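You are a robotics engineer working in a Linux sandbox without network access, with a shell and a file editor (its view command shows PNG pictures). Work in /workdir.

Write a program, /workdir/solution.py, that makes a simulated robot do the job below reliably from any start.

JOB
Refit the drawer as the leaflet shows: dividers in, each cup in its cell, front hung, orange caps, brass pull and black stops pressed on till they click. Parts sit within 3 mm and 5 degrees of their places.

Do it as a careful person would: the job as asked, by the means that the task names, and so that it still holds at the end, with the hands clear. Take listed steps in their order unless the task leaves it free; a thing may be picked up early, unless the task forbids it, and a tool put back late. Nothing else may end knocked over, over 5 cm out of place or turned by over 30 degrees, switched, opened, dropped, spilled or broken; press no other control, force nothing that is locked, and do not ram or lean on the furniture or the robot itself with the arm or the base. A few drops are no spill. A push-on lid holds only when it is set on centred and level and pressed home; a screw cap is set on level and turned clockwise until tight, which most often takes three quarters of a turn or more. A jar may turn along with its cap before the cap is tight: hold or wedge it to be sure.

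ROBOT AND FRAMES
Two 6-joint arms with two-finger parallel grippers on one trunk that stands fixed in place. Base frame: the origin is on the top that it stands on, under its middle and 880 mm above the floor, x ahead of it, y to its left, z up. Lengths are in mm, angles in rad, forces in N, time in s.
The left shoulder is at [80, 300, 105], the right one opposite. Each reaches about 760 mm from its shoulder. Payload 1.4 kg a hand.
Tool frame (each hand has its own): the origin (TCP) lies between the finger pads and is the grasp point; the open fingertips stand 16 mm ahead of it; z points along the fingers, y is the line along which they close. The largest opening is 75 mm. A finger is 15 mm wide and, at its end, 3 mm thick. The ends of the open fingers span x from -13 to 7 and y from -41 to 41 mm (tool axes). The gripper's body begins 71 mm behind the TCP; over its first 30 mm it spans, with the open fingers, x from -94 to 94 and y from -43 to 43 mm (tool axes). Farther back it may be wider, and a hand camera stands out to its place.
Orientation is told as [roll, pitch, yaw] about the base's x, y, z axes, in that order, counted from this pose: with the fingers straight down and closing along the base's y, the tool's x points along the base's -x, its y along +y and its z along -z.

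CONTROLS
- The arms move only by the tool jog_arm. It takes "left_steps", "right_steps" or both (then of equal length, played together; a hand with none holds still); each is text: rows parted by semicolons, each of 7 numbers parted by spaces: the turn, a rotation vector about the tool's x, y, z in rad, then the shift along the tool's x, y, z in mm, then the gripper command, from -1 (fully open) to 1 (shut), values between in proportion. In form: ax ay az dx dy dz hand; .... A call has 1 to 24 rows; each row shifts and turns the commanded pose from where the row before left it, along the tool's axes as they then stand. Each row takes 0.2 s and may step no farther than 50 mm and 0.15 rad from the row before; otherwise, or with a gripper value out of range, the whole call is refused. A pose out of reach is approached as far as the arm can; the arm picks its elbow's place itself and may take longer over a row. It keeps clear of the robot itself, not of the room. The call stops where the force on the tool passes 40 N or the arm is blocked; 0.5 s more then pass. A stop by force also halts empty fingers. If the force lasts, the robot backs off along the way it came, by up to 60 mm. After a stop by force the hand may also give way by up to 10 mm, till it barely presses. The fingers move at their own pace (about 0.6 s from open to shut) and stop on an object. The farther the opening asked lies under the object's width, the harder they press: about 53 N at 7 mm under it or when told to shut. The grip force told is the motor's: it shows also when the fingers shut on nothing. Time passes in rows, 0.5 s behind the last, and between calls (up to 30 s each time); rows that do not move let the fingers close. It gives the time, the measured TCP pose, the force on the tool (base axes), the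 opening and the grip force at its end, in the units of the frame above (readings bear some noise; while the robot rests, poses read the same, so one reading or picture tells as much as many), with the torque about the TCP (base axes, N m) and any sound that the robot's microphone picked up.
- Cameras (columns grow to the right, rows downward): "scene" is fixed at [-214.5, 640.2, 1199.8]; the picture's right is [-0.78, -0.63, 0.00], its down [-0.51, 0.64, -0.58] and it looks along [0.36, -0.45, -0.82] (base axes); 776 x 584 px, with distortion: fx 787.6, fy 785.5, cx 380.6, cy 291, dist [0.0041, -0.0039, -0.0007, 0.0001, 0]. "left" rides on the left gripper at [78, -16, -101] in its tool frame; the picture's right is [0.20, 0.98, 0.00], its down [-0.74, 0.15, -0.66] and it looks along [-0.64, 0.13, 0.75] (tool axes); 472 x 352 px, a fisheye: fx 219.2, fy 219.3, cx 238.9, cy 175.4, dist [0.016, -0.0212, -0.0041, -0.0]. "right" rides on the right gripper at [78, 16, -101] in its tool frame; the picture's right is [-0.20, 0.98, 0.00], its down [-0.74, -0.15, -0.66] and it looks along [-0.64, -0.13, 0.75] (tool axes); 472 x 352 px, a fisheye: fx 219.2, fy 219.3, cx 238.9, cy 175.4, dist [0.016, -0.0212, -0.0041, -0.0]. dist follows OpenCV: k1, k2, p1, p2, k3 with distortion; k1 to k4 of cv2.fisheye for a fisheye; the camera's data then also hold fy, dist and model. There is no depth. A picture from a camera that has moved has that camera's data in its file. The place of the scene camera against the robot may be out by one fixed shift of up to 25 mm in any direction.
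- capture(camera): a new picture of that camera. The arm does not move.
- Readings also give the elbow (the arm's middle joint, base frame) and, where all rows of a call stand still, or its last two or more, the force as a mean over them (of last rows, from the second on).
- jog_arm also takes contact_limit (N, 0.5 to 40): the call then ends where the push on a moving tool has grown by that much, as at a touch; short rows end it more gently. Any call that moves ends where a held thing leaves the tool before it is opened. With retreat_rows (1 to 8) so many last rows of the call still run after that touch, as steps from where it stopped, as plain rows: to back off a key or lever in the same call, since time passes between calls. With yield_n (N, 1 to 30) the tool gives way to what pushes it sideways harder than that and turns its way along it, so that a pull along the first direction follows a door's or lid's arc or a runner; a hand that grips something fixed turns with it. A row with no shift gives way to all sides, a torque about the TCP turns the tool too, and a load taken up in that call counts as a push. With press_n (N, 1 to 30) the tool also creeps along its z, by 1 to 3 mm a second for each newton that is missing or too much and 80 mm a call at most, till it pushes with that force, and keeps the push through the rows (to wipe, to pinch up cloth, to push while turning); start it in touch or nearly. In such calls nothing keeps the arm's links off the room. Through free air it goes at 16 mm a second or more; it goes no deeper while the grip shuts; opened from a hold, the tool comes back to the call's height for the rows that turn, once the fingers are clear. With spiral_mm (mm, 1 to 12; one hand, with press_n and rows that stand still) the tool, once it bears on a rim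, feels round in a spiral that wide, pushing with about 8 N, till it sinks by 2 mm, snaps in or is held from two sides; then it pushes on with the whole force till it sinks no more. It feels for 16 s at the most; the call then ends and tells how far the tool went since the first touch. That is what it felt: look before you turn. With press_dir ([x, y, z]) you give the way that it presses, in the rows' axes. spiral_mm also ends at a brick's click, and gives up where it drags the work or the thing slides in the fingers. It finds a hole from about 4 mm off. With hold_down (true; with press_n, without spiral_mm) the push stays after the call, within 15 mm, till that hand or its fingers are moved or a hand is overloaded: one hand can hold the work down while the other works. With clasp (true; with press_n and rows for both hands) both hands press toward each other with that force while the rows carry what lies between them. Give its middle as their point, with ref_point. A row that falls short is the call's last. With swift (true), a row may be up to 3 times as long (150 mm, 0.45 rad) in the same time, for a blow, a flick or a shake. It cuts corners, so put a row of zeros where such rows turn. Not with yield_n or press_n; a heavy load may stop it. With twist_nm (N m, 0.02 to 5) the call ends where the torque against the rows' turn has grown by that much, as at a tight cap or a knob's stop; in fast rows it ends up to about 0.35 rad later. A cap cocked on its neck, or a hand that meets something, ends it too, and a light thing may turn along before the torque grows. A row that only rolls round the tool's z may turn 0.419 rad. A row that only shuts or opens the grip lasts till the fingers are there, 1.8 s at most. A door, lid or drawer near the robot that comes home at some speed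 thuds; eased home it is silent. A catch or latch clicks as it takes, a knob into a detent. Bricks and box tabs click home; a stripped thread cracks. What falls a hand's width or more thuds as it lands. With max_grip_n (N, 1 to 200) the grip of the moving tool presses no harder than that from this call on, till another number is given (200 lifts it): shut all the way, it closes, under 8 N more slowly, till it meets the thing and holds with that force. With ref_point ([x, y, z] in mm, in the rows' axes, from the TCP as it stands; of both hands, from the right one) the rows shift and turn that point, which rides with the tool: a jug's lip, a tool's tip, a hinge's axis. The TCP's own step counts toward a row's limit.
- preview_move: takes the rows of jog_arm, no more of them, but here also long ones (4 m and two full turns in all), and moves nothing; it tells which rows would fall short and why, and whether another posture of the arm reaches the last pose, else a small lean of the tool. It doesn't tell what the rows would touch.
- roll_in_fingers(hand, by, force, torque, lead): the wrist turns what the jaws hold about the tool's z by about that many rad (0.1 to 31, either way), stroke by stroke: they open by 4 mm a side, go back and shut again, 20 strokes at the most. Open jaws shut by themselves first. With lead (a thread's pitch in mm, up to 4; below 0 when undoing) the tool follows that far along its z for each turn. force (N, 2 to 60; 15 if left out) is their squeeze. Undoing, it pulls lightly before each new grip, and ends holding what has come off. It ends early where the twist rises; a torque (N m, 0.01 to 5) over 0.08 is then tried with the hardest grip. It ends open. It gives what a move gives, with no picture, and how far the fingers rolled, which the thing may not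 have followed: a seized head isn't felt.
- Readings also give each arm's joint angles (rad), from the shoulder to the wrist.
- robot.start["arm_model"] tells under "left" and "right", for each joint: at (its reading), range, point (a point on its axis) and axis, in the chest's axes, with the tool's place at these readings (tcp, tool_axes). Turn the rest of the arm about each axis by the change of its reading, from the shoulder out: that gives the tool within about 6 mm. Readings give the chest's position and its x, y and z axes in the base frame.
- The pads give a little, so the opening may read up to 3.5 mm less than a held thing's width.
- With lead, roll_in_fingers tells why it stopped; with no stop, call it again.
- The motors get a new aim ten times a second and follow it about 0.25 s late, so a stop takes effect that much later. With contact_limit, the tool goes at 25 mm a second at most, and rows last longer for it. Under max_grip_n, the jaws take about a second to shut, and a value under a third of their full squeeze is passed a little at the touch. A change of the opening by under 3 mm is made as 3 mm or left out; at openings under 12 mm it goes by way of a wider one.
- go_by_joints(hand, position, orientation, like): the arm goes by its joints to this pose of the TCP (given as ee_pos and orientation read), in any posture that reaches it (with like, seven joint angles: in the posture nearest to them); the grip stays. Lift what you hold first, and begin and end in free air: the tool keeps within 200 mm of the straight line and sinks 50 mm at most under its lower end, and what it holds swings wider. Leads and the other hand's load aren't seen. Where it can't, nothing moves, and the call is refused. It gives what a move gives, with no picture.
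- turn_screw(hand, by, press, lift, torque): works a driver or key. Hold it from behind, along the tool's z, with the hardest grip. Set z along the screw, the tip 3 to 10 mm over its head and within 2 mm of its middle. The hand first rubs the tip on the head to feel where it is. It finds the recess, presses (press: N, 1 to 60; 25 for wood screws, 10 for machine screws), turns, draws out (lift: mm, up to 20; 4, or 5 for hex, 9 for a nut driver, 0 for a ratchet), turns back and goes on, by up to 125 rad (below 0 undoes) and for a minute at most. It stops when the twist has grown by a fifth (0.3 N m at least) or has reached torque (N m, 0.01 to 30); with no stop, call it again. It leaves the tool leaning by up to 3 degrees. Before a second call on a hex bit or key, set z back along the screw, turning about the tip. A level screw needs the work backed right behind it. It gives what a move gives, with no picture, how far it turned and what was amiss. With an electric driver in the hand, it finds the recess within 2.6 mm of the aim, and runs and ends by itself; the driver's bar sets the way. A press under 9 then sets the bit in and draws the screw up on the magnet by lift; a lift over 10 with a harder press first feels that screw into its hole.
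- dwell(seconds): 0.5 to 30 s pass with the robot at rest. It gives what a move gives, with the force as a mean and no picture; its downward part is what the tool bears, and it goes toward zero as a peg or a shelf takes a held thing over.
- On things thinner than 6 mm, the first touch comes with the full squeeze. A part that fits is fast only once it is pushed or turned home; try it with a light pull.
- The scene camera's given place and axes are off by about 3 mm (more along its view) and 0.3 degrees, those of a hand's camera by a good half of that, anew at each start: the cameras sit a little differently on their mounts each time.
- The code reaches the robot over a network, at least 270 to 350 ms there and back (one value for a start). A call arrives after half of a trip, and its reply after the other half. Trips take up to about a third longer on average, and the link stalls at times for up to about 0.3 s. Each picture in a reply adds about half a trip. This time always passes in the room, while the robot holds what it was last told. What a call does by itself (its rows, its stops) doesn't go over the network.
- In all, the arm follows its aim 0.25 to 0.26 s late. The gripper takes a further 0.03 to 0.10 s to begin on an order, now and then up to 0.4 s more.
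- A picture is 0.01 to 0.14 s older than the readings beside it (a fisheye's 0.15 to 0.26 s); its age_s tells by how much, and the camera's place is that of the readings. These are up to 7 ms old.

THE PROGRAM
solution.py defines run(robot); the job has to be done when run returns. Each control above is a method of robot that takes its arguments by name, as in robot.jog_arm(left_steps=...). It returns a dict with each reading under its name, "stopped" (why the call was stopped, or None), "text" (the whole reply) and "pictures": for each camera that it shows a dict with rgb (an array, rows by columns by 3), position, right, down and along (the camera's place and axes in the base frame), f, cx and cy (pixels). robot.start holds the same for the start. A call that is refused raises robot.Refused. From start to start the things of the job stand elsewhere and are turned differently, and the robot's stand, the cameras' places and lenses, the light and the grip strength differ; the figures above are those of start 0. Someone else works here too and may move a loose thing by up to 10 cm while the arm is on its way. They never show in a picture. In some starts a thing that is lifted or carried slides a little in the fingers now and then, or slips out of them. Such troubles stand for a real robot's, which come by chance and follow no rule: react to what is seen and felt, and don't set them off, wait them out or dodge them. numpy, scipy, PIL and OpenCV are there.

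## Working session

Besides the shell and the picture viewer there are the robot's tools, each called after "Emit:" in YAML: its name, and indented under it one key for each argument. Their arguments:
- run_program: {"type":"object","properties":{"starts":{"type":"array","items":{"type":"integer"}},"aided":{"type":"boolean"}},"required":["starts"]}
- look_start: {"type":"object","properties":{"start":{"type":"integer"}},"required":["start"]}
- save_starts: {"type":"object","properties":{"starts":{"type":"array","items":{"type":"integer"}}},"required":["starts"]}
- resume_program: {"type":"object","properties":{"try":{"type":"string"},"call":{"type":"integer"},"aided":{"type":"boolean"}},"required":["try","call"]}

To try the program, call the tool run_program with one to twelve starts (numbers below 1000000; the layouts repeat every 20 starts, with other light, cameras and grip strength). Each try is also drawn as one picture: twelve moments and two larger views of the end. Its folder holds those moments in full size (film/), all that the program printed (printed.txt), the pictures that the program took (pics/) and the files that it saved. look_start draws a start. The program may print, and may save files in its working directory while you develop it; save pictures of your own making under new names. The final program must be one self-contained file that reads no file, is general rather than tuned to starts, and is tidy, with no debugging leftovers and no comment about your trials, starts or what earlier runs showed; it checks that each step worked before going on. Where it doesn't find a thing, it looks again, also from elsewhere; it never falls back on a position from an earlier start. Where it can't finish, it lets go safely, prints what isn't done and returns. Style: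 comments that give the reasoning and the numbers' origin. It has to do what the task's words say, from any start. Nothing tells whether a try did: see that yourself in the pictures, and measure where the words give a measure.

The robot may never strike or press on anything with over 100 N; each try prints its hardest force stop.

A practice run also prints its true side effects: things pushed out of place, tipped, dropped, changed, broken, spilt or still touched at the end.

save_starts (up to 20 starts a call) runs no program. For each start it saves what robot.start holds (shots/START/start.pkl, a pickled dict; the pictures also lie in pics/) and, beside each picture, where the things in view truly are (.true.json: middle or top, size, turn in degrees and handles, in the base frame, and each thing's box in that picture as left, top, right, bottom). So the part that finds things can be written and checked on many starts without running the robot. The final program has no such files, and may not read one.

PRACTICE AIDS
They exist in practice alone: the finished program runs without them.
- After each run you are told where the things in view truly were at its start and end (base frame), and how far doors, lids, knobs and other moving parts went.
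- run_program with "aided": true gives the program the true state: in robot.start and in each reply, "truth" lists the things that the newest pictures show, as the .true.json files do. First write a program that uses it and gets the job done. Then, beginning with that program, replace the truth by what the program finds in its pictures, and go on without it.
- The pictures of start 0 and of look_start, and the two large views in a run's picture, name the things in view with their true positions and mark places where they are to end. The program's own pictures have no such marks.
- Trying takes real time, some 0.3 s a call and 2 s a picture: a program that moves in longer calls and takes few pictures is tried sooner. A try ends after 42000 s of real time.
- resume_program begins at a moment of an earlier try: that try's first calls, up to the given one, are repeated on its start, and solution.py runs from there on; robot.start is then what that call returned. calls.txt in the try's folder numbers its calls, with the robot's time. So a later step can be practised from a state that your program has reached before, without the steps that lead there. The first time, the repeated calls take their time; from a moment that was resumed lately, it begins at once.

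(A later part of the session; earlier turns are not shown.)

```bash
cd /workdir; cat src/e_bench.py src/g_job.py
```

```text
# ---------------------------------------------------------------- looking and planning

LIMIT_MARGIN = 0.07     # rad kept from the joints' limits, for the commands that run ahead
TRANSIT_ROOM = 14       # mm kept from everything on fast moves
GOOD_VIEW, FAIR_VIEW = 0.33, 0.26   # shares of the edges found; a wrong pose gets up to about 0.2
PART_SURE, PART_SEEN = 0.42, 0.24   # the same for a part


def resting_doubt(part, shift, lengthwise=0.5):
    """A part that stands on something can hardly tilt or change its height. Only a long one's
    short ends tell its place along its length, so the doubt that way has its own factor.
    A round one's turn is left as it is."""
    shifts = shift * np.where(part.size[:2] > 100, lengthwise, 1)
    turn = shift / part.size.max() if len(part.turns) <= 2 else 0.001
    return spread_of((*shifts, 0.4), (0.004, 0.004, turn), upright(0, 0, 0, yaw_of(part.pose))[:3, :3])


class Bench:
    """What is known of the kit and both arms, and how to look and move among it."""

    def __init__(self, robot, parts):
        self.arms = self.left, self.right = Arm(robot, "left"), Arm(robot, "right")
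        self.drawer, self.board, self.leaflet = make_drawer(), make_board(), make_leaflet()
        self.fixed = [self.drawer, self.board, self.leaflet]
        self.parts = parts

    def other(self, arm):
        return self.right if arm is self.left else self.left

    def present(self):
        """The things whose places are known."""
        return self.fixed + [part for part in self.parts if part.found]

    def obstacles(self, arm, but=()):
        """The solids around an arm, not counting its own hand."""
        things = self.present() + self.other(arm).bodies()
        return solids_of([thing for thing in things if thing not in but])

    def screens(self, arm, part):
        """What may hide a part's edges from an arm's camera, the part itself included."""
        return np.concatenate([self.obstacles(arm, but=[part]), part.solids()])

    def no_go(self, arm):
        """The obstacles, and the 100 mm round each part that someone may have shifted."""
        solids = [self.obstacles(arm, but=[arm.load])]
        for part in self.parts:
            if part.found and part.movable and not part.placed and part is not arm.load:
                zone, (x, y, z) = Thing("zone"), part.pose[:3, 3]
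                zone.block((x - 130, x + 130), (y - 130, y + 130), (0, z + part.size[2]), spacing=300)
                solids.append(zone.solids())
        return np.concatenate(solids)

    # -- pictures

    def look(self, arm):
        """Take a picture, and correct the arm's model by where the known things are in it."""
        rgb = arm.snap()
        spread = arm.camera_spread()
        view = View(arm.lens, arm.camera(), arm.mask, rgb)
        fit, pose, information = self.locate(arm, view, spread)
        if fit < GOOD_VIEW:
            # Try from other poses that the doubt allows; this is how the kit is first found.
            start, tries = view.pose, 60 if spread[0, 0] > 10 ** 2 else 6
            for step in RNG.multivariate_normal(np.zeros(6), spread, tries):
                view.pose = motion(step, start[:3, 3]) @ start
                fit, pose, information = max((fit, pose, information),
                                             self.locate(arm, view, spread), key=lambda f: f[0])
                if fit >= GOOD_VIEW:
                    break
        view.located = fit >= FAIR_VIEW
        if view.located:
            arm.learn(pose, information)
        view.pose, view.arm = pose if view.located else arm.camera(), arm
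        return view

    def locate(self, arm, view, spread):
        """The camera's pose that fits the picture best, searched near the view's present one."""
        landmarks = self.fixed + [part for part in self.parts if part.known]
        solids, pose = self.obstacles(arm), view.pose
        # One search reaches about 8 mm and 0.04 rad; after a long step, search again.
        scale = np.minimum(1, np.array([8, 8, 8, 0.04, 0.04, 0.04]) / np.sqrt(np.diag(spread)))
        spread = spread * np.outer(scale, scale)
        for _ in range(1 if scale.min() == 1 else 2):
            sights = [(view, view.visible_edges(landmarks, solids))]
            step, information, matched, total = register(sights, view.pose[:3, 3], spread)
            view.pose = inv(motion(step, view.pose[:3, 3])) @ view.pose
        view.pose, pose = pose, view.pose
        return matched.sum() / (total.sum() + 10), pose, information     # a few edges fit anywhere

    def measure(self, part, views, spread):
        """Fit a part's pose to the views; spread is the doubt about it. Gives how well it fits."""
        sights = [(view, view.visible_edges([part], self.screens(view.arm, part))) for view in views]
        edges = np.concatenate([np.zeros((0, 2, 3))] + [edges for _, edges in sights])
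        step, _, matched, total = register(sights, part.pose[:3, 3], spread)
        self.put(part, motion(step, part.pose[:3, 3]) @ part.pose)
        # Of the edges that aren't there, less than a quarter seem to be found.
        filled = self.filled(part, views)
        part.evidence = matched.sum() * filled - total.sum() / 4
        # Long edges fit a wrong part, place or way round too; ends, notches and brackets don't.
        across = np.abs(unit(edges[:, 1] - edges[:, 0]) @ part.pose[:3, part.size.argmax()]) < 0.9
        shares = matched.sum() / (total.sum() + 0.5), matched[across].sum() / (total[across].sum() + 1)
        return np.mean(shares) * filled

    def filled(self, part, views):
        """The share of a coloured part's outline that shows its hue rather than the wood's.
        Among dividers and other cups, a cup's plain edges alone fit in wrong poses too."""
        own = [True]
        for view in views if len(part.dyed) else ():
            colours = view.colours(carry(part.pose, part.dyed), self.obstacles(view.arm, but=[part]))
            misses = norm((colours[:, None] - [part.colour * LIT, COLOURS["birch"]])[..., :2], axis=2)
            own += list(misses[:, 0] < misses[:, 1])
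        return np.mean(own)

    def put(self, part, pose):
        part.pose = pose
        for arm in self.arms:
            if arm.load is part:
                arm.in_hand = inv(arm.hand.pose) @ pose

    def search(self, part, views, spread, tries=16):
        """Measure from several first guesses and keep the best, since one edge looks like the next."""
        start, fits = part.pose, []
        sizes, axes = np.linalg.eigh(spread[:3, :3])
        sideways = np.pad((1.5 * np.sqrt(sizes) * axes).T[1:], ((0, 0), (0, 3)))
        for step in [np.zeros(6), *sideways, *-sideways, *RNG.multivariate_normal(np.zeros(6), spread, tries)]:
            part.pose = motion(step, start[:3, 3]) @ start
            self.measure(part, views, spread / 4)
            fit = self.measure(part, views, spread / 16)
            away = gap(start, part.pose)
            fits.append((fit - away @ inv(spread) @ away / 300, fit, part.pose, part.evidence))
        _, fit, pose, part.evidence = max(fits, key=lambda one: one[0])
        self.put(part, pose)
        return fit

    def vacant(self, part):
        """Whether a part may be where it is thought: on something, and in nothing else that is known."""
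        others = [thing for thing in self.present() if thing is not part]
        foot = carry(part.pose, part.foot + part.size * (0, 0, 0.5))
        foot[:, 2] = carry(part.pose, part.skin)[:, 2].min()
        if room(foot, solids_of(others)).max() > max(part.stands) + 2:
            return False
        others = [thing for thing in others if thing is not part.holders]
        edges = carry(raised(part.pose, 4), np.linspace(part.lines[:, 0], part.lines[:, 1], 5))
        skins = np.vstack([carry(thing.pose, thing.skin) for thing in others])
        return (room(carry(part.pose, part.patches), solids_of(others)).min() > 3
                and room(edges, solids_of(others)).min() > -2.5 and room(skins, part.solids()).min() > -6)

    def either_way(self, part, pose, views, tries):
        """Fit a standing part near pose. Which way round it stands is told by the evidence,
        not by the share of edges found: the wrong way round, those that don't fit may be hidden."""
        ways = []
        for stance in part.stances + part.falls * part.fell:
            part.pose = pose @ stance
            if not self.vacant(part):
                continue
            if tries:
                fit = self.search(part, views, resting_doubt(part, 4, 3), tries)
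            else:
                self.measure(part, views, resting_doubt(part, 4, 3))
                fit = self.measure(part, views, resting_doubt(part, 1, 3))
            ways.append((part.evidence, fit, part.pose))
        _, fit, part.pose = max(ways, key=lambda way: way[0], default=(0, 0, pose))
        return fit

    def hunches(self, part, views, ground, count):
        """Where such a part may stand at this height: by the outline of its top, its colour, then
        all its edges. Gives for each place its merit, the edges' fit, the pose and the views of it."""
        top = part.lines[(part.lines[..., 2] > part.lines[..., 2].max() - 1.5).all(1)]
        yaws = np.arange(0, np.pi, 3 * CELL / part.size.max()) if len(part.turns) <= 2 else [0]
        places = matches(edge_map(views, ground + top[..., 2].mean()), top, yaws, count)
        solids, last, hunches = solids_of(self.present()), part.pose, []
        colours = np.array([part.colour] + [part.colour * LIT] * part.fell)
        # What has slipped out of the fingers is likeliest right under its last place.
        for x, y, yaw, score in places + [(*last[:2, 3], yaw_of(last), places[0][3])]:
            pose = upright(x, y, ground, yaw)
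            patches = carry(pose, part.patches)
            near = [view for view in views if view.detail(patches).mean() > 0.15]
            strangeness = norm((colour_at(patches, near, solids) - colours) / COLOUR_SCATTER, axis=1).min()
            fit = strangeness < 3.5 and self.either_way(part, pose, near, 0)
            if fit:
                hunches.append((fit + score / 2 - strangeness / 50, fit, pose, near))
        part.pose = last
        return hunches

    def detect(self, twins, views, grounds):
        """Find parts of one kind that stand at one of these heights, the plainest first."""
        count = 20 + 8 * len(twins)
        hunches = [hunch for ground in grounds for hunch in self.hunches(twins[0], views, ground, count)]
        for part in twins:
            solids, finds = solids_of(self.present()), [(-np.inf, part.pose)]
            hunches = [hunch for hunch in hunches if room(carry(hunch[2], part.patches), solids).min() > 3]
            for merit, rough, pose, near in sorted(hunches, key=lambda hunch: -hunch[0])[:5]:
                fit = self.either_way(part, pose, near, 6)
                if fit > part.least_fit and self.vacant(part):
                    finds.append((merit - rough + fit, part.pose))
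            part.pose = max(finds, key=lambda find: find[0])[1]
            part.found = part.known = len(finds) > 1

    def postures(self, arm, tools, works=()):
        """Those of the tool poses that an arm can take in free air, and its angles there.

        The other hand is to have room at its tool poses in works.
        """
        angles, other = arm.solve(tools), self.other(arm)
        usable = np.flatnonzero(arm.margin(angles) > LIMIT_MARGIN)
        usable = usable[arm.elbow_room(angles[usable]) > 10]
        skins = carry(tools[usable], arm.hand.skin)
        clear = room(skins, self.no_go(arm)).min(1) > TRANSIT_ROOM + 6
        for work in [other.hand.pose, *works]:
            solids = solids_of([other.hand, other.forearm]) @ other.hand.pose @ inv(work)
            clear &= room(skins, solids).min(1) > 50
        return tools[usable[clear]], angles[usable[clear]]

    def look_from(self, arm, choices, works=()):
        """Look from the first of these postures that there is a way to."""
        other = self.other(arm)
        for angles in choices[:12]:
            path = self.route(arm, angles)
            if path is not None and len(works):
                # The other hand is to have 15 mm to spare, for its commands run ahead of it.
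                nearer = frame(15 * unit(arm.tool(angles)[:3, 3] - works[0, :3, 3]))
                work = other.solve(nearer @ works, other.angles)
                if not arm.can_follow(path, other, work[other.margin(work) > 0]):
                    continue
            if path is not None:
                self.travel(arm, path)
                return self.look(arm)
        raise Setback("the %s arm finds no place to look from" % arm.side)

    def view_of(self, arm, part, spread, views=(), works=()):
        """Look at a part from where that adds most to the views of it."""
        count, centre = 3000, carry(part.pose, part.size[None] * (0, 0, 0.5))[0]
        for farthest in (320, 320, 350, 400):
            tools = hand_pose((0, 0, 0), RNG.uniform(-np.pi, np.pi, count), RNG.uniform(-0.3, 0.7, count))
            # The part is to appear beside or below the fingers.
            spots = unit(RNG.uniform((-1.1, -0.7, 1), (1.1, 0.4, 1), (count, 3)))
            spots *= RNG.uniform(130, farthest, (count, 1))
            tools[:, :3, 3] = centre - carry(tools @ arm.seat(), spots[:, None])[:, 0]
            # Each arm stays on its own side, so that they never cross.
            tools, angles = self.postures(arm, tools[(tools[:, 1, 3] - centre[1]) * arm.sign > -60], works)
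            if len(tools) >= 15:
                break
            count *= 2
        solids = {one: self.screens(one, part) for one in self.arms}

        def told(view, owner):
            slopes, _, weight = view.slopes(view.visible_edges([part], solids[owner]), part.pose[:3, 3])
            return slopes.T @ (slopes * weight[:, None])

        known, costs = inv(spread) + sum(told(view, view.arm) for view in views), []
        for tool, way in zip(tools, norm(angles - arm.angles, axis=1)):
            doubt = np.diag(inv(known + told(View(arm.lens, tool @ arm.seat(), arm.mask), arm)))
            error = np.sqrt(doubt[:3].sum() + doubt[3:].sum() * (part.size.max() / 3) ** 2)
            costs.append(error * (1 + 0.15 * way))
        return self.look_from(arm, angles[np.argsort(costs)], works)

    def scout(self, arm, spots, views):
        """Look down on the spots that the views have shown least, from above all parts."""
        count = 2500
        points = RNG.uniform((-190, -30, 145), (200, 420, 190), (count, 3)) * (1, arm.sign, 1)
        tools, angles = self.postures(arm, hand_pose(points, RNG.uniform(-np.pi, np.pi, count),
                                                     RNG.uniform(-0.3, 0.4, count)))
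        solids, rim = solids_of(self.fixed), self.drawer.lines.mean(1)[::4]
        shown = np.reshape([view.detail(spots) * view.shows(spots, solids) for view in views], (-1, len(spots)))
        eyes, gains = np.reshape([view.pose[:3, 3] for view in views], (-1, 3)), []
        for tool, way in zip(tools, norm(angles - arm.angles, axis=1)):
            view = View(arm.lens, tool @ arm.seat(), arm.mask)
            # A second picture from nearly the same place tells little.
            seen = (0.4 + 4 * np.exp(-norm(eyes - view.pose[:3, 3], axis=1) / 50)) @ shown
            gain = np.sqrt(seen + view.detail(spots) * view.shows(spots, solids)) - np.sqrt(seen)
            # Without the drawer in it, a picture cannot be located.
            gains.append(gain.sum() * min(view.shows(rim, solids).sum() / 30, 1) ** 2 / (1 + 0.1 * way))
        return self.look_from(arm, angles[np.argsort(gains)[::-1]])

    # -- routes

    def route(self, arm, goal):
        """A path of angles to goal that keeps hand and load clear, or None.

        It is the straight one, bent by two sine waves per joint, which a random search adapts.
        """
        skin, solids, start = arm.skin(), self.no_go(arm), arm.angles
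        span = norm(goal - start)
        # It is checked about every 15 mm of the fastest point's way, so that no corner is cut.
        sweep = carry(arm.tool(np.linspace(start, goal, 8)), skin)
        way = norm(np.diff(sweep, axis=0), axis=2).max(1).sum()
        shares = np.linspace(0, 1, int(way / 15) + 10)[:, None]
        waves = np.sin(np.pi * shares * (1, 2))
        direct = start + shares * (goal - start)
        low = np.minimum(arm.limits[0] + LIMIT_MARGIN, np.minimum(start, goal))
        high = np.maximum(arm.limits[1] - LIMIT_MARGIN, np.maximum(start, goal))

        def spare(paths):
            return np.stack([room(carry(arm.tool(paths), skin), solids).min(-1) - TRANSIT_ROOM,
                             arm.elbow_room(paths) / 2], -1)

        # Where an end is tight, the path may be as tight near that end.
        ends = np.minimum(spare(direct[[0, -1]]) - 1, 0)
        fade = np.clip(1 - shares * span / 0.5, 0, 1)
        allowed = np.minimum(ends[0] * fade, ends[1] * fade[::-1])
        bends, scatter = np.zeros((1, 2, 6)), np.array([0.25, 0.2, 0.2, 0.25, 0.2, 0.45])
        for _ in range(9):
            paths = np.clip(direct + waves @ bends, low, high)
            short = np.maximum(allowed - spare(paths), 0)
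            order = np.argsort(short.mean((1, 2)) + 0.2 * norm(bends, axis=(1, 2)))
            if short[order[0]].max() < 1:
                break
            best = bends[order[:4]]
            noise = RNG.normal(size=(32, 2, 6)) * scatter * [[1], [0.5]]
            bends, scatter = np.concatenate([best, best[RNG.integers(len(best), size=32)] + noise]), scatter * 0.8
        path, short = paths[order[0], 1:], short[order[0]]
        return path if short[:, 0].max() < TRANSIT_ROOM / 3 and arm.can_follow(path) else None

    def travel(self, arm, path):
        if path is None:
            raise Setback("the %s arm finds no clear way" % arm.side)
        if not arm.synced:
            arm.sync()
        arm.follow(path, arm.load.speed if arm.load else FAST, settle=1)

    def go(self, arm, angles):
        if norm(angles - arm.angles) > 0.03:
            self.travel(arm, self.route(arm, angles))

    def headroom(self, arm, tool, least):
        """How far above a tool pose fast moves may begin or end, as far as the arm reaches."""
        heights = least + np.arange(0, 130, 10)
        tools = frame(np.outer(heights, (0, 0, 1))) @ tool
        usable = np.logical_and.accumulate(arm.margin(arm.solve(tools)) > LIMIT_MARGIN)
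        clear = room(carry(tools, arm.skin()), self.obstacles(arm, but=[arm.load])).min(1)
        return heights[np.argmax(usable * np.clip(clear, 0, TRANSIT_ROOM))]

    def descend(self, arm, tool):
        """Go to a tool pose; where it is tight there, from straight above."""
        height = self.headroom(arm, tool, 0)
        self.go(arm, arm.solve(raised(tool, height)))
        if height:
            arm.slide(tool, 50, settle=1)

    def rise(self, arm, least):
        arm.lift(self.headroom(arm, arm.tool(), least))

    def make_way(self):
        """Bring the empty hands home. One may be able to leave only after the other."""
        for arm in self.arms * 2:
            if not arm.load and norm(arm.home - arm.angles) > 0.1:
                path = self.route(arm, arm.home)
                if path is not None:
                    self.travel(arm, path)


# ---------------------------------------------------------------- the job

CUP_COLOURS = ("red", "blue", "yellow", "white")
FRONT_PLACE = upright(-121, 0, RIM - BRACKET_UNDERSIDE)
CAP_SEAT = FRONT_PLACE[2, 3] + BRACKET_TOP


class Job(Fitter):

    def __init__(self, robot):
        self.front = make_front()
        parts = [self.front]
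        parts += [make_divider("short divider", 206, LONG_GROOVES, 0) for _ in SHORT_GROOVES]
        parts += [make_divider("long divider", 306, SHORT_GROOVES, 36) for _ in LONG_GROOVES]
        parts += [make_cup(colour) for colour in CUP_COLOURS] + [make_pull()]
        parts += [make_plug("orange cap", "orange", 16, 16, FRONT_STUD_TOP - CAP_SEAT) for _ in FRONT_STUDS]
        parts += [make_plug("black stop", "black", 18, 14, BACK_STUD_TOP - RIM) for _ in BACK_STUDS]
        super().__init__(robot, parts)
        self.plan = {}

    def survey(self):
        """Find the kit and its parts with both hand cameras, and read the leaflet."""
        views = []
        for part in self.parts:
            part.found = part.known = False
        for arm in self.arms:
            arm.sync()
            arm.set_opening(0)
            arm.slide(raised(arm.tool(), 20), 60)
            arm.follow([arm.solve(hand_pose((0, 190 * arm.sign, 165), -1.4 * arm.sign, 0.1))], FAST)
            views.append(self.look(arm))
            self.go(arm, arm.solve(hand_pose((-20, 70 * arm.sign, 150), -0.3 * arm.sign, 0.15)))
            views.append(self.look(arm))
            arm.home = arm.solve(hand_pose((0, 300 * arm.sign, 160), 0, 0.1))
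            spots = np.mgrid[-140:210:25, 190:441:25, 50:51].reshape(3, -1).T * (1., arm.sign, 1)
            for _ in range(5):
                views.append(self.scout(arm, spots, views))
            self.go(arm, arm.home)
        # The largest first, since a short divider's edges also fit on a long one.
        for kind in dict.fromkeys(part.name for part in sorted(self.parts, key=lambda part: -part.size.max())):
            twins = [part for part in self.parts if part.name == kind]
            self.detect(twins, views, BOARD + np.array(twins[0].stands))
        self.read_plan(views)
        for part in self.parts:
            if part.found:
                part.holders.pose = part.pose
                self.fixed.append(part.holders)

    def read_plan(self, views):
        """Tell from the leaflet's plan which cell each cup belongs in."""
        patch = np.array(list(itertools.product((-10, 0, 10), repeat=2)))
        on_sheet = PLAN_MIDDLE + PLAN_SCALE * (CELLS[:, None] + patch)[..., ::-1]
        points = carry(self.leaflet.pose, np.insert(on_sheet, 0, -0.5, axis=2))
        for _ in range(4):
            hues = np.array([colour_at(cell, views, solids_of(self.fixed))[:2] for cell in points])
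            hues -= np.median(hues, 0)      # most cells show the bare wood, in the same light
            for colour in CUP_COLOURS:
                printed = 0.55 * np.subtract(COLOURS[colour], COLOURS["birch"])[:2]     # print is paler
                misses = norm(hues - printed, axis=1)
                if misses.min() < norm(printed) / 2:
                    self.plan[colour] = CELLS[misses.argmin()]
            if len({tuple(cell) for cell in self.plan.values()}) == len(CUP_COLOURS):
                return
            self.plan, views = {}, [self.scout(self.right, points[:, 4], views) for _ in range(2)]
        raise Setback("the leaflet's plan cannot be read")

    def find(self, part):
        """Look for a part round where it last was, then over the whole board and the table before it."""
        spots, views = np.mgrid[-240:210:25, -437:440:25, 50:51].reshape(3, -1).T * 1.0, []
        distances = norm(spots[:, :2] - part.pose[:2, 3], axis=1)
        near = spots[distances < distances.min() + 130]
        for spots, arms in ((near, [self.left if near[:, 1].mean() > 0 else self.right]), (spots, self.arms)):
            for arm in arms:
                arm.set_opening(0)      # shut fingers hide the least
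                views += [self.scout(arm, spots, views) for _ in range(3 + len(arms) // 2)]
                self.make_way()
            self.detect([part], views, [*BOARD + np.array(part.stands), 0, FLOOR])
            if part.found:
                return
        part.fell = True
        raise Setback("the %s cannot be found" % part.name)

    def steps(self):
        """The leaflet's order: each step is a method and its arguments."""
        def fit(kind, goal):
            spare = [part for part in self.parts if part.name == kind and not part.placed]
            return self.install, max(spare, key=lambda part: part.found), goal

        yield self.survey,
        for x in LONG_GROOVES:
            yield fit("long divider", upright(x, 0, FLOOR, np.pi / 2))
        for y in SHORT_GROOVES:
            yield fit("short divider", upright(0, y, FLOOR))
        # From the back, so that the hands reach over no cup.
        for colour, (x, y) in sorted(self.plan.items(), key=lambda entry: -entry[1][0]):
            yield fit(colour + " cup", upright(x, y, FLOOR))
        yield fit("front", FRONT_PLACE)
        for x, y in FRONT_STUDS:
            yield fit("orange cap", upright(x, y, CAP_SEAT))
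        yield fit("brass pull", FRONT_PLACE @ frame((-PULL_HOLES, 0, 85 - PULL_SEAT)))
        for x, y in BACK_STUDS:
            yield fit("black stop", upright(x, y, RIM))

    def finish(self):
        """Put down what a hand still holds, bring the hands clear and tell what is left to do."""
        for _ in range(3):
            try:
                self.recover()
                for arm in self.arms:
                    if arm.load:
                        self.put_away(arm)
                # They end beside the drawer and turned to it, so that their cameras show the work.
                for arm in self.arms:
                    arm.home = arm.solve(hand_pose((0, 280 * arm.sign, 160), -1.0 * arm.sign, 0.2))
                self.make_way()
                break
            except TROUBLES as setback:
                self.note(setback)
        left = [part.name for part in self.parts if not part.placed]
        print("Not fitted: %s." % ", ".join(left) if left else "The drawer is refitted.")


def run(robot):
    job = Job(robot)
    try:
        for step in job.steps():
            job.persist(*step)
    except Setback as setback:
        print("Giving up, since %s." % setback)
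    job.finish()
```

```bash
cd /workdir; cat src/b_kit.py; cat dev/wrap.py
```

```text
# ---------------------------------------------------------------- the kit
# Sizes are the kit's own, in mm. The kit's frame has its origin on the table under the
# drawer's middle, x toward the drawer's back and z up.

BOARD, FLOOR, RIM = 16.0, 30.0, 85.8        # heights: work board, drawer floor, wall tops
LONG_GROOVES, SHORT_GROOVES = (34, -34), (-90, -30, 30, 90)
FRONT_STUDS = [(-87, -126), (-87, 126)]
BACK_STUDS = [(107.2, -120), (107.2, 120)]
FRONT_STUD_TOP, BACK_STUD_TOP = 99.0, 95.0

# The parts' colours in the hand cameras, as logarithms: red over green, blue over green, brightness.
COLOURS = dict(red=(1.07, -0.13, 4.0), blue=(-0.46, 0.54, 4.0), yellow=(0.3, -1.1, 4.3),
               white=(0.05, -0.08, 4.9), orange=(0.47, -0.58, 4.9), black=(0.08, -0.04, 4.1),
               brass=(0.24, -0.64, 4.8), sage=(-0.03, -0.12, 5.2), walnut=(0.33, -0.27, 4.4),
               birch=(0.27, -0.38, 5.0))
COLOUR_SCATTER = np.array([0.08, 0.1, 0.35])
LIT = np.array([0.75, 0.75, 1.15])      # a cup's outside is so much paler and brighter than its inside


def spans(half, cuts, width):
    """What is left of -half..half between cuts of this width."""
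    ends = [-half] + [c + s * width / 2 for c in sorted(cuts) for s in SIDES] + [half]
    return list(zip(ends[::2], ends[1::2]))


def make_drawer():
    """200 x 300 inside; 8 mm walls lined with 4 mm plates, whose 6.6 mm gaps are the grooves."""
    drawer = Thing("drawer")
    outline = [(112, 162), (112, -162), (-112, -162), (-112, 162), (112, 162)]
    for z in (24, RIM):
        drawer.line(*[(x, y, z) for x, y in outline])
    drawer.block((-112, 112), (-162, 162), (BOARD, FLOOR))
    for x, y in outline[1:]:
        drawer.line((x, y, 24), (x, y, RIM))
    for s in SIDES:
        drawer.block((104 * s, 112 * s), (-162, 162), (FLOOR, RIM))
        drawer.block((-112, 112), (154 * s, 162 * s), (FLOOR, RIM))
        for a, b in spans(150, SHORT_GROOVES, 6.6):
            drawer.block((100 * s, 104 * s), (a, b), (FLOOR, RIM - 2))
            drawer.line((100 * s, a, RIM - 5), (100 * s, a, FLOOR), (100 * s, b, FLOOR),
                        (100 * s, b, RIM - 5))
            drawer.line((100 * s, a + 3, RIM), (100 * s, b - 3, RIM))
        for a, b in spans(100, LONG_GROOVES, 6.6):
            drawer.block((a, b), (150 * s, 154 * s), (FLOOR, RIM - 2))
            drawer.line((a, 150 * s, RIM - 5), (a, 150 * s, FLOOR), (b, 150 * s, FLOOR),
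                        (b, 150 * s, RIM - 5))
            drawer.line((a + 3, 150 * s, RIM), (b - 3, 150 * s, RIM))
        # The corner blocks that carry the front's studs.
        drawer.block((-100, -75), (114 * s, 150 * s), (FLOOR, RIM))
        drawer.line((-75, 114 * s, FLOOR), (-75, 114 * s, RIM))
        for z in (FLOOR, RIM):
            drawer.line((-100, 114 * s, z), (-75, 114 * s, z), (-75, 150 * s, z))
    for x, y in FRONT_STUDS:
        drawer.post(x, y, (RIM, FRONT_STUD_TOP - 2), 2.9)
    for x, y in BACK_STUDS:
        drawer.post(x, y, (RIM, BACK_STUD_TOP - 2), 2.9)
    return drawer


def make_board():
    """The work board with the blocks that hold the drawer and the leaflet's plinth."""
    board = Thing("board")
    board.block((-147, 210), (-430, 430), (0, BOARD))
    board.line((-147, -430, BOARD), (-147, 430, BOARD))
    board.block((-1000, 1000), (-1000, 1000), (-50, 0))
    board.block((124, 300), (-199.3, 199.3), (BOARD, 60))
    for s in SIDES:
        board.line((124, 199.3 * s, 60), (124, 199.3 * s, BOARD), (200, 199.3 * s, BOARD))
        board.box((-87, -37), (162 * s, 174.3 * s), (BOARD, 40.5))
        board.box((43, 93), (162 * s, 174.3 * s), (BOARD, 40.5))
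        board.block((-122, -112), (85 * s, 135 * s), (BOARD, 25))
    return board


# The leaflet's plan "from above": where it shows the drawer's middle (y, z), and its scale.
PLAN_MIDDLE, PLAN_SCALE = np.array([-101, 51.4]), 0.259
CELLS = np.array(list(itertools.product((-68.5, 0, 68.5), (-120, -60, 0, 60, 120))))


def make_leaflet():
    """It leans back by 30 degrees; its frame has z up the sheet and x into it."""
    leaflet = Thing("leaflet")
    leaflet.block((0, 10), (-210.8, 210.8), (0, 300))
    leaflet.line((0, -210.8, 280), (0, -210.8, 0), (0, 210.8, 0), (0, 210.8, 280))
    leaflet.pose = frame((127.2, 0, 64.5), (0, np.pi / 6, 0))
    return leaflet


def make_hand(opening):
    """A gripper in its tool frame. Its wedge fingers flare on the side away from the camera;
    the hollow of that flare counts as filled."""
    hand = Thing("hand")
    for s in SIDES:
        def across(thickness):
            return s * opening / 2, s * (opening / 2 + thickness)
        hand.block((-5, 5), across(3), (16, 0), (-23, 7), across(6), spacing=6)
        hand.block((-23, 7), across(6), (0, -59), (-94, 10), across(23), spacing=8)
        hand.block((-94, 10), across(23), (-59, -72), (-94, 11), across(27), spacing=20)
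    hand.block((-94, 12), (-34, 34), (-64, -72), spacing=60)        # the fingers' carriages
    hand.block((-94, 3), (-46, 46), (-72, -100), spacing=30)
    hand.block((-76, -12), (-32, 32), (-100, -260), spacing=60)
    return hand


class Grip:
    """A tool pose in a part's frame, and the part's width between the pads.

    The open hand may come down shy of that pose, along its closing line; the fingers then
    slide the part over as they shut.
    """

    def __init__(self, pose, width, cost=0.0, shy=0.0):
        self.pose, self.width, self.cost = pose, width, cost + abs(shy) / 10
        self.taking = pose @ frame((0, shy, 0))
        self.wide = min(width + 20, 75)         # the opening to take it
        self.narrow = min(width + 9, 75)        # and to let go of it
        self.inside = False                     # a finger reaches into the part


class Part(Thing):
    """A thing to fit. Its frame has z up and its origin in the middle of its underside."""

    def __init__(self, name, size, colour):
        super().__init__(name)
        self.size, self.colour = np.array(size, float), np.array(COLOURS[colour])
        # Errors of place are judged at its marks, and its colour at its patches.
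        self.marks = np.array([(i, j, 0) for i in SIDES for j in SIDES]) * self.size / 2
        self.foot = np.sign(self.marks) * (3 + self.size / 12)      # it stands if there is ground under these
        self.patches = np.vstack([self.marks * share for share in (0, 0.25, 0.5)]) + (0, 0, size[2])
        self.dyed = np.zeros((0, 3))    # points just inside its outline, if its hue is unlike the wood's
        self.turns = (0, np.pi)         # turns about z that leave it looking the same
        self.stances = [np.eye(4)]      # the ways it stands, which a look at its top does not tell apart
        self.falls = []                 # the ways it may lie and still be set upright again
        self.least_fit = 0.3            # the share of its edges that must be found to believe in it
        self.squeeze = 200              # N; 200 is the full grip
        self.give = 4.5                 # mm that the opening may read under its width
        self.weight = 0.3               # N
        self.speed = FAST               # at which it is carried
        self.drag = 1.5                 # N that it may take to slide it down into its place
        self.stands = (0,)              # how far above the board it may be stored
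        self.holders = Thing("holders")     # what it is stored in, which stays behind
        self.movable = False            # it stands free, so that someone may shift it
        self.small = max(size) < 25     # in the hand, the fingers hide it from the other hand's camera
        self.pokes = []                 # for a push fit: tool poses whose shut fingertips press it home
        self.grips = []
        self.lift = size[2] + 22        # so far up it is clear of its neighbours
        self.gate = RIM - FLOOR         # how far above its place it may first catch on something
        self.sway = (7, 7)              # mm along its x and y by which it is stirred where it catches
        self.entry = None               # poses against its place: it arrives, is measured, goes in
        self.found = False              # its pose is known well enough to keep clear of it
        self.known = False              # its pose is measured and it has not been touched since
        self.fell = False               # it has slipped or gone missing, so it may lie on its side
        self.goes = 0                   # how often it was tried in vain in the present grip
        self.evidence = 0               # how many more of its edges were last found than by chance
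        self.snapped = False            # it was heard to snap home
        self.placed = False

    def alike(self, poses):
        """For each pose in turn, all the poses that look the same."""
        return (poses[..., None, :, :] @ frame(turn=np.outer(self.turns, (0, 0, 1)))).reshape(-1, 4, 4)

    def add_grips(self, height, ahead, widths, tilts, shies=(0,)):
        """Grips from above. The point of the pads that is so far ahead of the tool's origin
        comes to this height; widths maps the hand's yaw to the part's width that way.
        A hand that leans backward costs more, since its flare then comes low."""
        for (yaw, width), tilt, shy in itertools.product(widths.items(), tilts, shies):
            pose = hand_pose((0, 0, height), yaw, tilt) @ frame((0, 0, -ahead))
            self.grips.append(Grip(pose, width, max(tilt, -4 * tilt), shy))

    def add_pokes(self, x):
        """The fingers end in an arc of about 8 mm radius, whose middle comes over this x.

        A leaning hand cocks the part on its stud, where it may jam; so leaning costs much.
        """
        self.pokes = [Grip(hand_pose((x, 0, self.size[2] + 8), yaw, tilt) @ frame((0.5, 0, -8)), 0, 30 * tilt)
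                      for yaw in np.arange(12) * np.pi / 6 for tilt in (0, 0.1, 0.2, 0.3, 0.4)]

    def set_entry(self, *waypoints):
        """Waypoints are a shift along its x, a height over the gate, and a dip of its x end."""
        self.entry = np.array([frame((x, 0, self.gate + z), (0, dip, 0)) for x, z, dip in waypoints])


def make_divider(name, length, notches, notch_z):
    """6 x 36 mm strips with 6.6 mm notches that reach half way, from notch_z."""
    part = Part(name, (length, 6, 36), "walnut")
    part.block((-length / 2, length / 2), (-3, 3), (18, 36 - notch_z))
    for y in (-3, 3):
        part.line((-length / 2, y, notch_z), (-length / 2, y, 36 - notch_z),
                  (length / 2, y, 36 - notch_z), (length / 2, y, notch_z))
    for a, b in spans(length / 2, notches, 6.6):
        part.block((a, b), (-3, 3), (18, notch_z))
        part.line(*[(x, y, notch_z) for x, y in ((a, -3), (b, -3), (b, 3), (a, 3), (a, -3))])
    for x, y in itertools.product(notches, (-3, 3)):
        part.line((x - 3.3, y, notch_z), (x - 3.3, y, 18), (x + 3.3, y, 18), (x + 3.3, y, notch_z))
    for s in SIDES:
        part.line((s * length / 2, -3, 36 - notch_z), (s * length / 2, 3, 36 - notch_z))
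    part.patches[:, 2] -= 6
    part.least_fit = 0.24       # its lower edges are faint in the rack's shade
    part.add_grips(27, 0, {0: 6, np.pi: 6}, (0.18, 0.26, 0.35, 0.44, 0.53, 0.62))
    # Level, it has only 1 mm to spare at either end. So one end goes in first, aimed at the
    # middle of its 4 mm deep groove, and is pushed to that groove's bottom to clear the other.
    dip = 12 / length
    # The arm's friction swallows some 4 mm of that push.
    part.set_entry((-1.5, 32, dip), (-1.5, 12, dip), (-1.5, 0, dip), (5.5, 0, dip), (5.5, -5, 0), (1, -8, 0))
    return part


# Loose parts may be shifted close to the drawer or the leaflet, where only a leaning hand has room.
LEANS = (-0.6, -0.3, 0, 0.15, 0.3, 0.45, 0.6, 0.85)


CUP_SLOPE = 2.8 / 52        # a cup narrows by 2.8 mm a side toward its foot


def make_cup(colour):
    """Thin-walled, with rounded corners."""
    part = Part(colour + " cup", (60, 52, 52), colour)
    for x, y in ((30, 22), (26, 26)):
        part.block((2.8 - x, x - 2.8), (2.8 - y, y - 2.8), (0, 51), (-x, x), (-y, y))
    for x, y, z in ((30.3, 26.3, 52), (27.8, 23.8, 52), (27.3, 23.3, 0)):
        for s in SIDES:
            part.line((4 - x, s * y, z), (x - 4, s * y, z))
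            part.line((s * x, 4 - y, z), (s * x, y - 4, z))
    for i, j in itertools.product(SIDES, SIDES):
        ends = np.linspace((23.4 * i, 19.4 * j, 2), (26.2 * i, 22.2 * j, 50), 4)
        part.posts += [(ends[k:k + 2], 4) for k in range(3)]
    part.dyed = np.array([(i * (23.6 + CUP_SLOPE * z), j * (19.6 + CUP_SLOPE * z), z) for z in (3, 26, 49)
                          for i, j in itertools.product((-1, 0, 1), repeat=2) if i or j])
    part.squeeze, part.movable, part.drag = 14, True, 0
    # The fingertips stay above the dividers, whose tops are 16 mm under a seated cup's rim.
    widths = {0: 52, np.pi: 52, np.pi / 2: 60, -np.pi / 2: 60}
    part.add_grips(47, 10, widths, LEANS)
    # Where the open hand has no room round it, one of its 2.5 mm walls is pinched.
    for grip, s in itertools.product(list(part.grips), SIDES):
        outward = s * grip.pose[:3, 1]
        wall = frame((grip.width / 2 - 1.3) * outward + (0, 0, 47), CUP_SLOPE * np.cross((0, 0, 1), outward))
        part.grips.append(Grip(wall @ raised(grip.pose, -47), 2.5, grip.cost + 2.5))
        part.grips[-1].inside = True
    # On its side it is taken aslant and swung upright; if need be, it is first moved as it lies.
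    for lean in (-1.5, -0.8, 1.05, 1.5):
        part.add_grips(40, 10, widths, [lean])
        for grip in part.grips[-len(widths):]:
            grip.cost = 3 * lean ** 2
    for axis, quarter in itertools.product(np.eye(3)[:2], range(4)):
        tipped = frame(turn=axis * (np.pi / 2 - CUP_SLOPE)) @ frame((0, 0, -26))
        fall = upright(0, 0, 0, quarter * np.pi / 2) @ tipped
        part.falls.append(raised(fall, -carry(fall, part.skin)[:, 2].min()))
    part.set_entry((0, 26, 0), (0, 6, 0), (0, -8, 0))
    return part


def make_plug(name, colour, diameter, height, stud):
    """A cap or a stop: round, with a hole from below and a dome of about 2 mm on top."""
    part = Part(name, (diameter, diameter, height), colour)
    part.post(0, 0, (0.7, height - 2.2), diameter / 2)
    for z in (0.7, height - 2.2):
        part.ring(0, 0, z, diameter / 2 - 0.2)
    part.marks = np.array([(0, 0, 0), (0, 0, height)])
    part.turns = np.arange(12) * np.pi / 6
    part.weight, part.movable, part.give = 0.05, True, 8        # rubber squashes in the grip
    part.add_pokes(0)
    # The fingertips stay 4 mm above its underside, so that they don't land before it is home.
    part.add_grips(9.5, 11, {yaw: diameter for yaw in part.turns}, LEANS)
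    part.gate = stud
    part.set_entry((0, 32, 0), (0, 5, 0), (0, -6, 0))
    return part


EITHER_WAY = [upright(0, 0, 0, yaw) for yaw in (0, np.pi)]
BRACKET_UNDERSIDE, BRACKET_TOP = 56.8, 59.6     # above the front's lower edge


def make_front():
    """The front panel, with two brackets toward x and two pins for the pull."""
    part = Part("front", (18, 360, 85), "sage")
    part.box((-9, 9), (-180, 180), (0, 85))
    for s in SIDES:
        part.box((9, 44), (115 * s, 137 * s), (BRACKET_UNDERSIDE, BRACKET_TOP))
        part.box((9, 11.5), (115 * s, 137 * s), (BRACKET_TOP, 77))
        part.ring(34, 126 * s, BRACKET_TOP, 3.4)
        part.post(0, 22 * s, (85, 91), 2)
        part.holders.block((-15, 15), (86 * s, 104 * s), (0, 26))
    part.turns, part.stances, part.weight = (0,), EITHER_WAY, 3.0
    part.speed = FAST / 2       # a slab of 18 x 85 mm topples if it lands at 160 mm/s
    # The fingertips stay above the drawer's front wall, which ends 28 mm under the hung front's top.
    part.add_grips(78, 0, {np.pi / 2: 18, -np.pi / 2: 18}, (0, 0.15, 0.3, 0.45))
    # It comes from ahead of the drawer and is laid against its wall, which squares it to the studs.
    part.lift, part.gate, part.sway = 45, FRONT_STUD_TOP - RIM, (0, 10)
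    part.set_entry((-22, 18, 0), (-4, 6, 0), (2, 5, 0), (2, -7, 0))
    return part


PULL_HOLES, PULL_SEAT = 6.8, 10.0       # where its holes are in x, and its seat above its lips' ends


def make_pull():
    """A channel with 2.5 mm lips. Its thick half, with two holes, lies on the front's top edge."""
    part = Part("brass pull", (40.4, 72, 15.6), "brass")
    part.block((-20.2, 20.2), (-36, 36), (13, 15.6))
    part.block((-2.5, 20.2), (-36, 36), (PULL_SEAT, 15.6))
    profile = [(-20.2, 15.6), (-20.2, 0), (-17.7, 0), (-17.7, 13), (-2.5, 13), (-2.5, PULL_SEAT),
               (17.7, PULL_SEAT), (17.7, 0), (20.2, 0), (20.2, 15.6), (-20.2, 15.6)]
    for s in SIDES:
        part.block((17.7 * s, 20.2 * s), (-36, 36), (0, 13))
        part.line(*[(x, 36 * s, z) for x, z in profile])
        part.ring(PULL_HOLES, 22 * s, 15.6, 2.6)
        for z in (0, 15.6):
            part.line((20.2 * s, -36, z), (20.2 * s, 36, z))
    part.holders.block((-2, 16), (-30, 30), (-6, PULL_SEAT))
    part.turns, part.stances, part.weight, part.stands = (0,), EITHER_WAY, 1.0, (6, 0)
    part.add_pokes(PULL_HOLES)
    part.add_grips(8, 9, {np.pi / 2: 40.4, -np.pi / 2: 40.4}, (-0.45, -0.3, -0.15, 0, 0.15, 0.3), (0, -4, 4))
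    part.gate = 7                       # the pins stand 7 mm over the hung front
    part.set_entry((0, 25, 0), (0, 8, 0), (0, -5, 0))
    return part


# ======================================================== development only
import pickle, time, traceback, functools, base64, zlib
np.set_printoptions(precision=2, suppress=True, linewidth=200)
LOG = []; DEV = dict(n=0, clock=0.0, job=None, depth=0)
OUT = open('out.txt', 'w')
def say(*a): print('[%d %.0fs]' % (DEV['n'], DEV['clock']) + ' ' * DEV['depth'], *a, file=OUT, flush=True)
class Spy:
    def __init__(s, robot): s.r = robot; s.start = robot.start; s.Refused = robot.Refused
    def __getattr__(s, name):
        f = getattr(s.r, name)
        def g(**kw):
            DEV['n'] += 1
            try: r = f(**kw)
            except s.r.Refused as e: say('REFUSED', name, e); raise
            DEV['clock'] = r.get('clock', DEV['clock'])
            extra = [l for l in r['text'].split('\n') if not l.startswith(('clock', 'left_', 'right_', 'chest', 'left joints', 'right joints', 'truth', 'every row', 'stops so far'))]
            if name != 'capture' and (extra or r.get('stopped')): say('  <%s>' % name, r.get('stopped'), ' | '.join(extra)[:400])
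            if name == 'capture':
                DEV['pic'] = r['pictures'][kw['camera']]; DEV['truth'] = r.get('truth')
            LOG.append(dict(k=name, n=DEV['n'], kw={k: v for k, v in kw.items() if 'steps' not in k}, side=[k for k in kw if 'steps' in k], r={k: v for k, v in r.items() if k not in ('pictures', 'text')}))
            return r
        return g
def snapshot(job):
    return dict(parts=[(p.pose.copy(), p.known, p.found, p.placed) for p in job.parts], hands=[(a.hand.pose.copy(), a.hand_opening) for a in (job.left, job.right)], nfixed=len(job.fixed))
def hook(cls, name, after=None, before=None):
    if not hasattr(cls, name): return
    f = getattr(cls, name)
    @functools.wraps(f)
    def g(self, *a, **k):
        pre = before(self, *a, **k) if before else None
        DEV['depth'] += 1
        try: out = f(self, *a, **k)
        finally: DEV['depth'] -= 1
        if after: after(self, out, pre, *a, **k)
        return out
    setattr(cls, name, g)
MM = np.array([1, 1, 1, 1e3, 1e3, 1e3])
def showp(T): return '%s %s' % (np.round(T[:3, 3] + (297, 0, 0), 1), np.round(np.degrees(Rotation.from_matrix(T[:3, :3]).as_euler('xyz')), 1))
def a_locate(s, out, pre, *a): DEV.setdefault('fits', []).append(round(float(out[0]), 2)); DEV['info'] = out[2]
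def a_look(s, view, pre, arm):
    say('look', arm.side[0], DEV['fits'][:3], len(DEV['fits']), 'innov', gap(pre, view.pose) * MM); DEV['fits'] = []
    view.n = DEV['n']
    LOG.append(dict(k='look', n=DEV['n'], side=arm.side, pose=view.pose.copy(), info=DEV['info'], located=view.located, angles=arm.angles, motors=arm.motors, command=arm.command, state=arm.state.copy(), load=arm.load and arm.load.name, world=snapshot(s),
                    pic={k: v for k, v in DEV['pic'].items() if k != 'rgb'}, png=cv2.imencode('.jpg', DEV['pic']['rgb'], [1, 97, cv2.IMWRITE_JPEG_SAMPLING_FACTOR, cv2.IMWRITE_JPEG_SAMPLING_FACTOR_444])[1]))
def a_measure(s, fit, pre, part, views, spread, word='measure'):
    if DEV.get('quiet'): return
    say(word, part.name, len(views), 'fit %.2f' % fit, 'moved', gap(pre, part.pose) * MM, 'at', showp(part.pose))
    LOG.append(dict(k='measure', n=DEV['n'], part=s.parts.index(part), before=pre, after=part.pose.copy(), spread=spread, views=[v.n for v in views], fit=fit, world=snapshot(s)))
def a_follow(s, out, pre, path, speed, settle=3, push=0, free=True):
    LOG.append(dict(k='follow', n=DEV['n'], side=s.side, q0=pre[0], c0=pre[1], aim=np.array(path[-1]), q1=s.angles, m1=s.motors, c1=s.command, speed=speed, settle=settle, free=free, load=s.load and s.load.name))
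    if VERBOSE or not free: say('follow', s.side[0], 'push %g' % np.max(push), 'err', np.round((s.angles - path[-1]) * 1e3).astype(int), 'xyz', np.round(gap(s.tool(path[-1]), s.tool()) * MM, 1), 'z %.1f' % (s.load or s.hand).pose[2, 3], 'Fz %.0f' % s.force[2])
hook(Bench, 'locate', a_locate); hook(Bench, 'look', a_look, lambda s, arm: arm.camera())
hook(Bench, 'measure', a_measure, lambda s, part, *a: part.pose.copy())
hook(Arm, 'follow', a_follow, lambda s, *a, **k: (s.angles, s.command))
hook(Arm, 'set_opening', lambda s, o, p, w, **k: say('opening', s.side[0], w, '->', s.opening))
hook(Bench, 'route', lambda s, o, p, arm, goal: say('route', arm.side[0], 'to', showp(arm.tool(goal) @ DOWN), 'ok' if o is not None else 'NONE'))
hook(Fitter, 'choose_move', lambda s, o, p, part, *a: say('grip', o[0].side, part.name, 'pick', showp(part.pose @ o[1].taking @ DOWN), 'w', o[1].width, 'place', showp(o[2] @ o[1].pose @ DOWN), 'final' if o[3] else 'RELAY'))
hook(Bench, 'detect', lambda s, o, p, tw, *v: say('DETECT', tw[0].name, *[showp(t.pose) if t.found else None for t in tw]), lambda s, *a: DEV.update(quiet=True))
hook(Bench, 'detect', lambda *a: DEV.update(quiet=False))
def b_search(s, part, *a, **k): q = DEV.get('quiet'); DEV['quiet'] = True; return q, part.pose.copy()
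def a_search(s, fit, pre, part, views, spread, *a):
    DEV['quiet'] = pre[0]; a_measure(s, fit, pre[1], part, views, spread, 'search')
hook(Bench, 'search', a_search, b_search)
hook(Job, 'read_plan', lambda s, *a: say('PLAN', {k: tuple(v.tolist()) for k, v in s.plan.items()}))
hook(Job, 'find', None, lambda s, p: say('FIND', p.name))
hook(Bench, 'headroom', lambda s, o, p, arm, tool, least: o > least and say('headroom', least, '->', o))
hook(Fitter, 'note', None, lambda s, e: say('SETBACK', e))
hook(Fitter, 'lower', lambda s, o, p, arm, goal, *a, **k: say('SINK', o, 'offset', offset(arm.load, goal).mean(0), offset(arm.load, goal)[:, 2]))
hook(Fitter, 'seated', lambda s, o, p, part, goal: say('CHECK', 'yes' if o else 'NOT'))
for _n in ('insert', 'pick', 'align', 'release', 'stir', 'press', 'find', 'set_down'): hook(Fitter, _n, None, (lambda n: lambda s, *a, **k: say(n.upper(), *[x.name for x in a if isinstance(x, Part)]))(_n))
ARM_KEYS = ('state', 'spread', 'motors', 'play', 'leads', 'lead_spread', 'tie', 'ties', 'command', 'synced', 'asked_opening', 'seen_at', 'home', 'mount', 'rest', 'points', 'axes', 'screws', 'rest_tool', 'limits')
def save_state(job): return dict(arms=[{k: getattr(a, k) for k in ARM_KEYS} for a in (job.left, job.right)], parts=[(p.pose, p.known, p.found, p.placed, p.holders.pose if p.holders in job.fixed else None) for p in job.parts], plan=getattr(job, 'plan', None), n=DEV['n'])
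def load_state(job, st):
    for a, d in zip((job.left, job.right), st['arms']):
        a.__dict__.update(d); a.hand_opening = None; a.read(job.left.robot.start)
    for p, d in zip(job.parts, st['parts']):
        p.pose, p.known, p.found, p.placed, h = d
        if h is not None: p.holders.pose = h; job.fixed.append(p.holders)
    job.plan = st['plan']
    DEV['n'] = st['n']
def run(robot):
    t0 = time.time(); states = {}
    try:
        job = DEV['job'] = Job(Spy(robot)); LOG.append(dict(k='start', n=0, r=robot.start))
        if RESUME: load_state(job, pickle.loads(zlib.decompress(base64.b64decode(RESUME))))
        for i, step in enumerate(job.steps()):
            if i not in STEPS: continue
            states[i] = pickle.dumps(save_state(job)); say('=== STEP', i, 'real %.0f' % (time.time() - t0)); job.persist(*step)
            states[i + 1] = pickle.dumps(save_state(job))
        if i in STEPS: job.finish()
    except Exception:
        say(traceback.format_exc()); print('step', i, traceback.format_exc().strip().split('\n')[-1][:200])
    say('END real %.0f' % (time.time() - t0))
    pickle.dump(dict(log=LOG, states=states), open('log.pkl', 'wb'))
```

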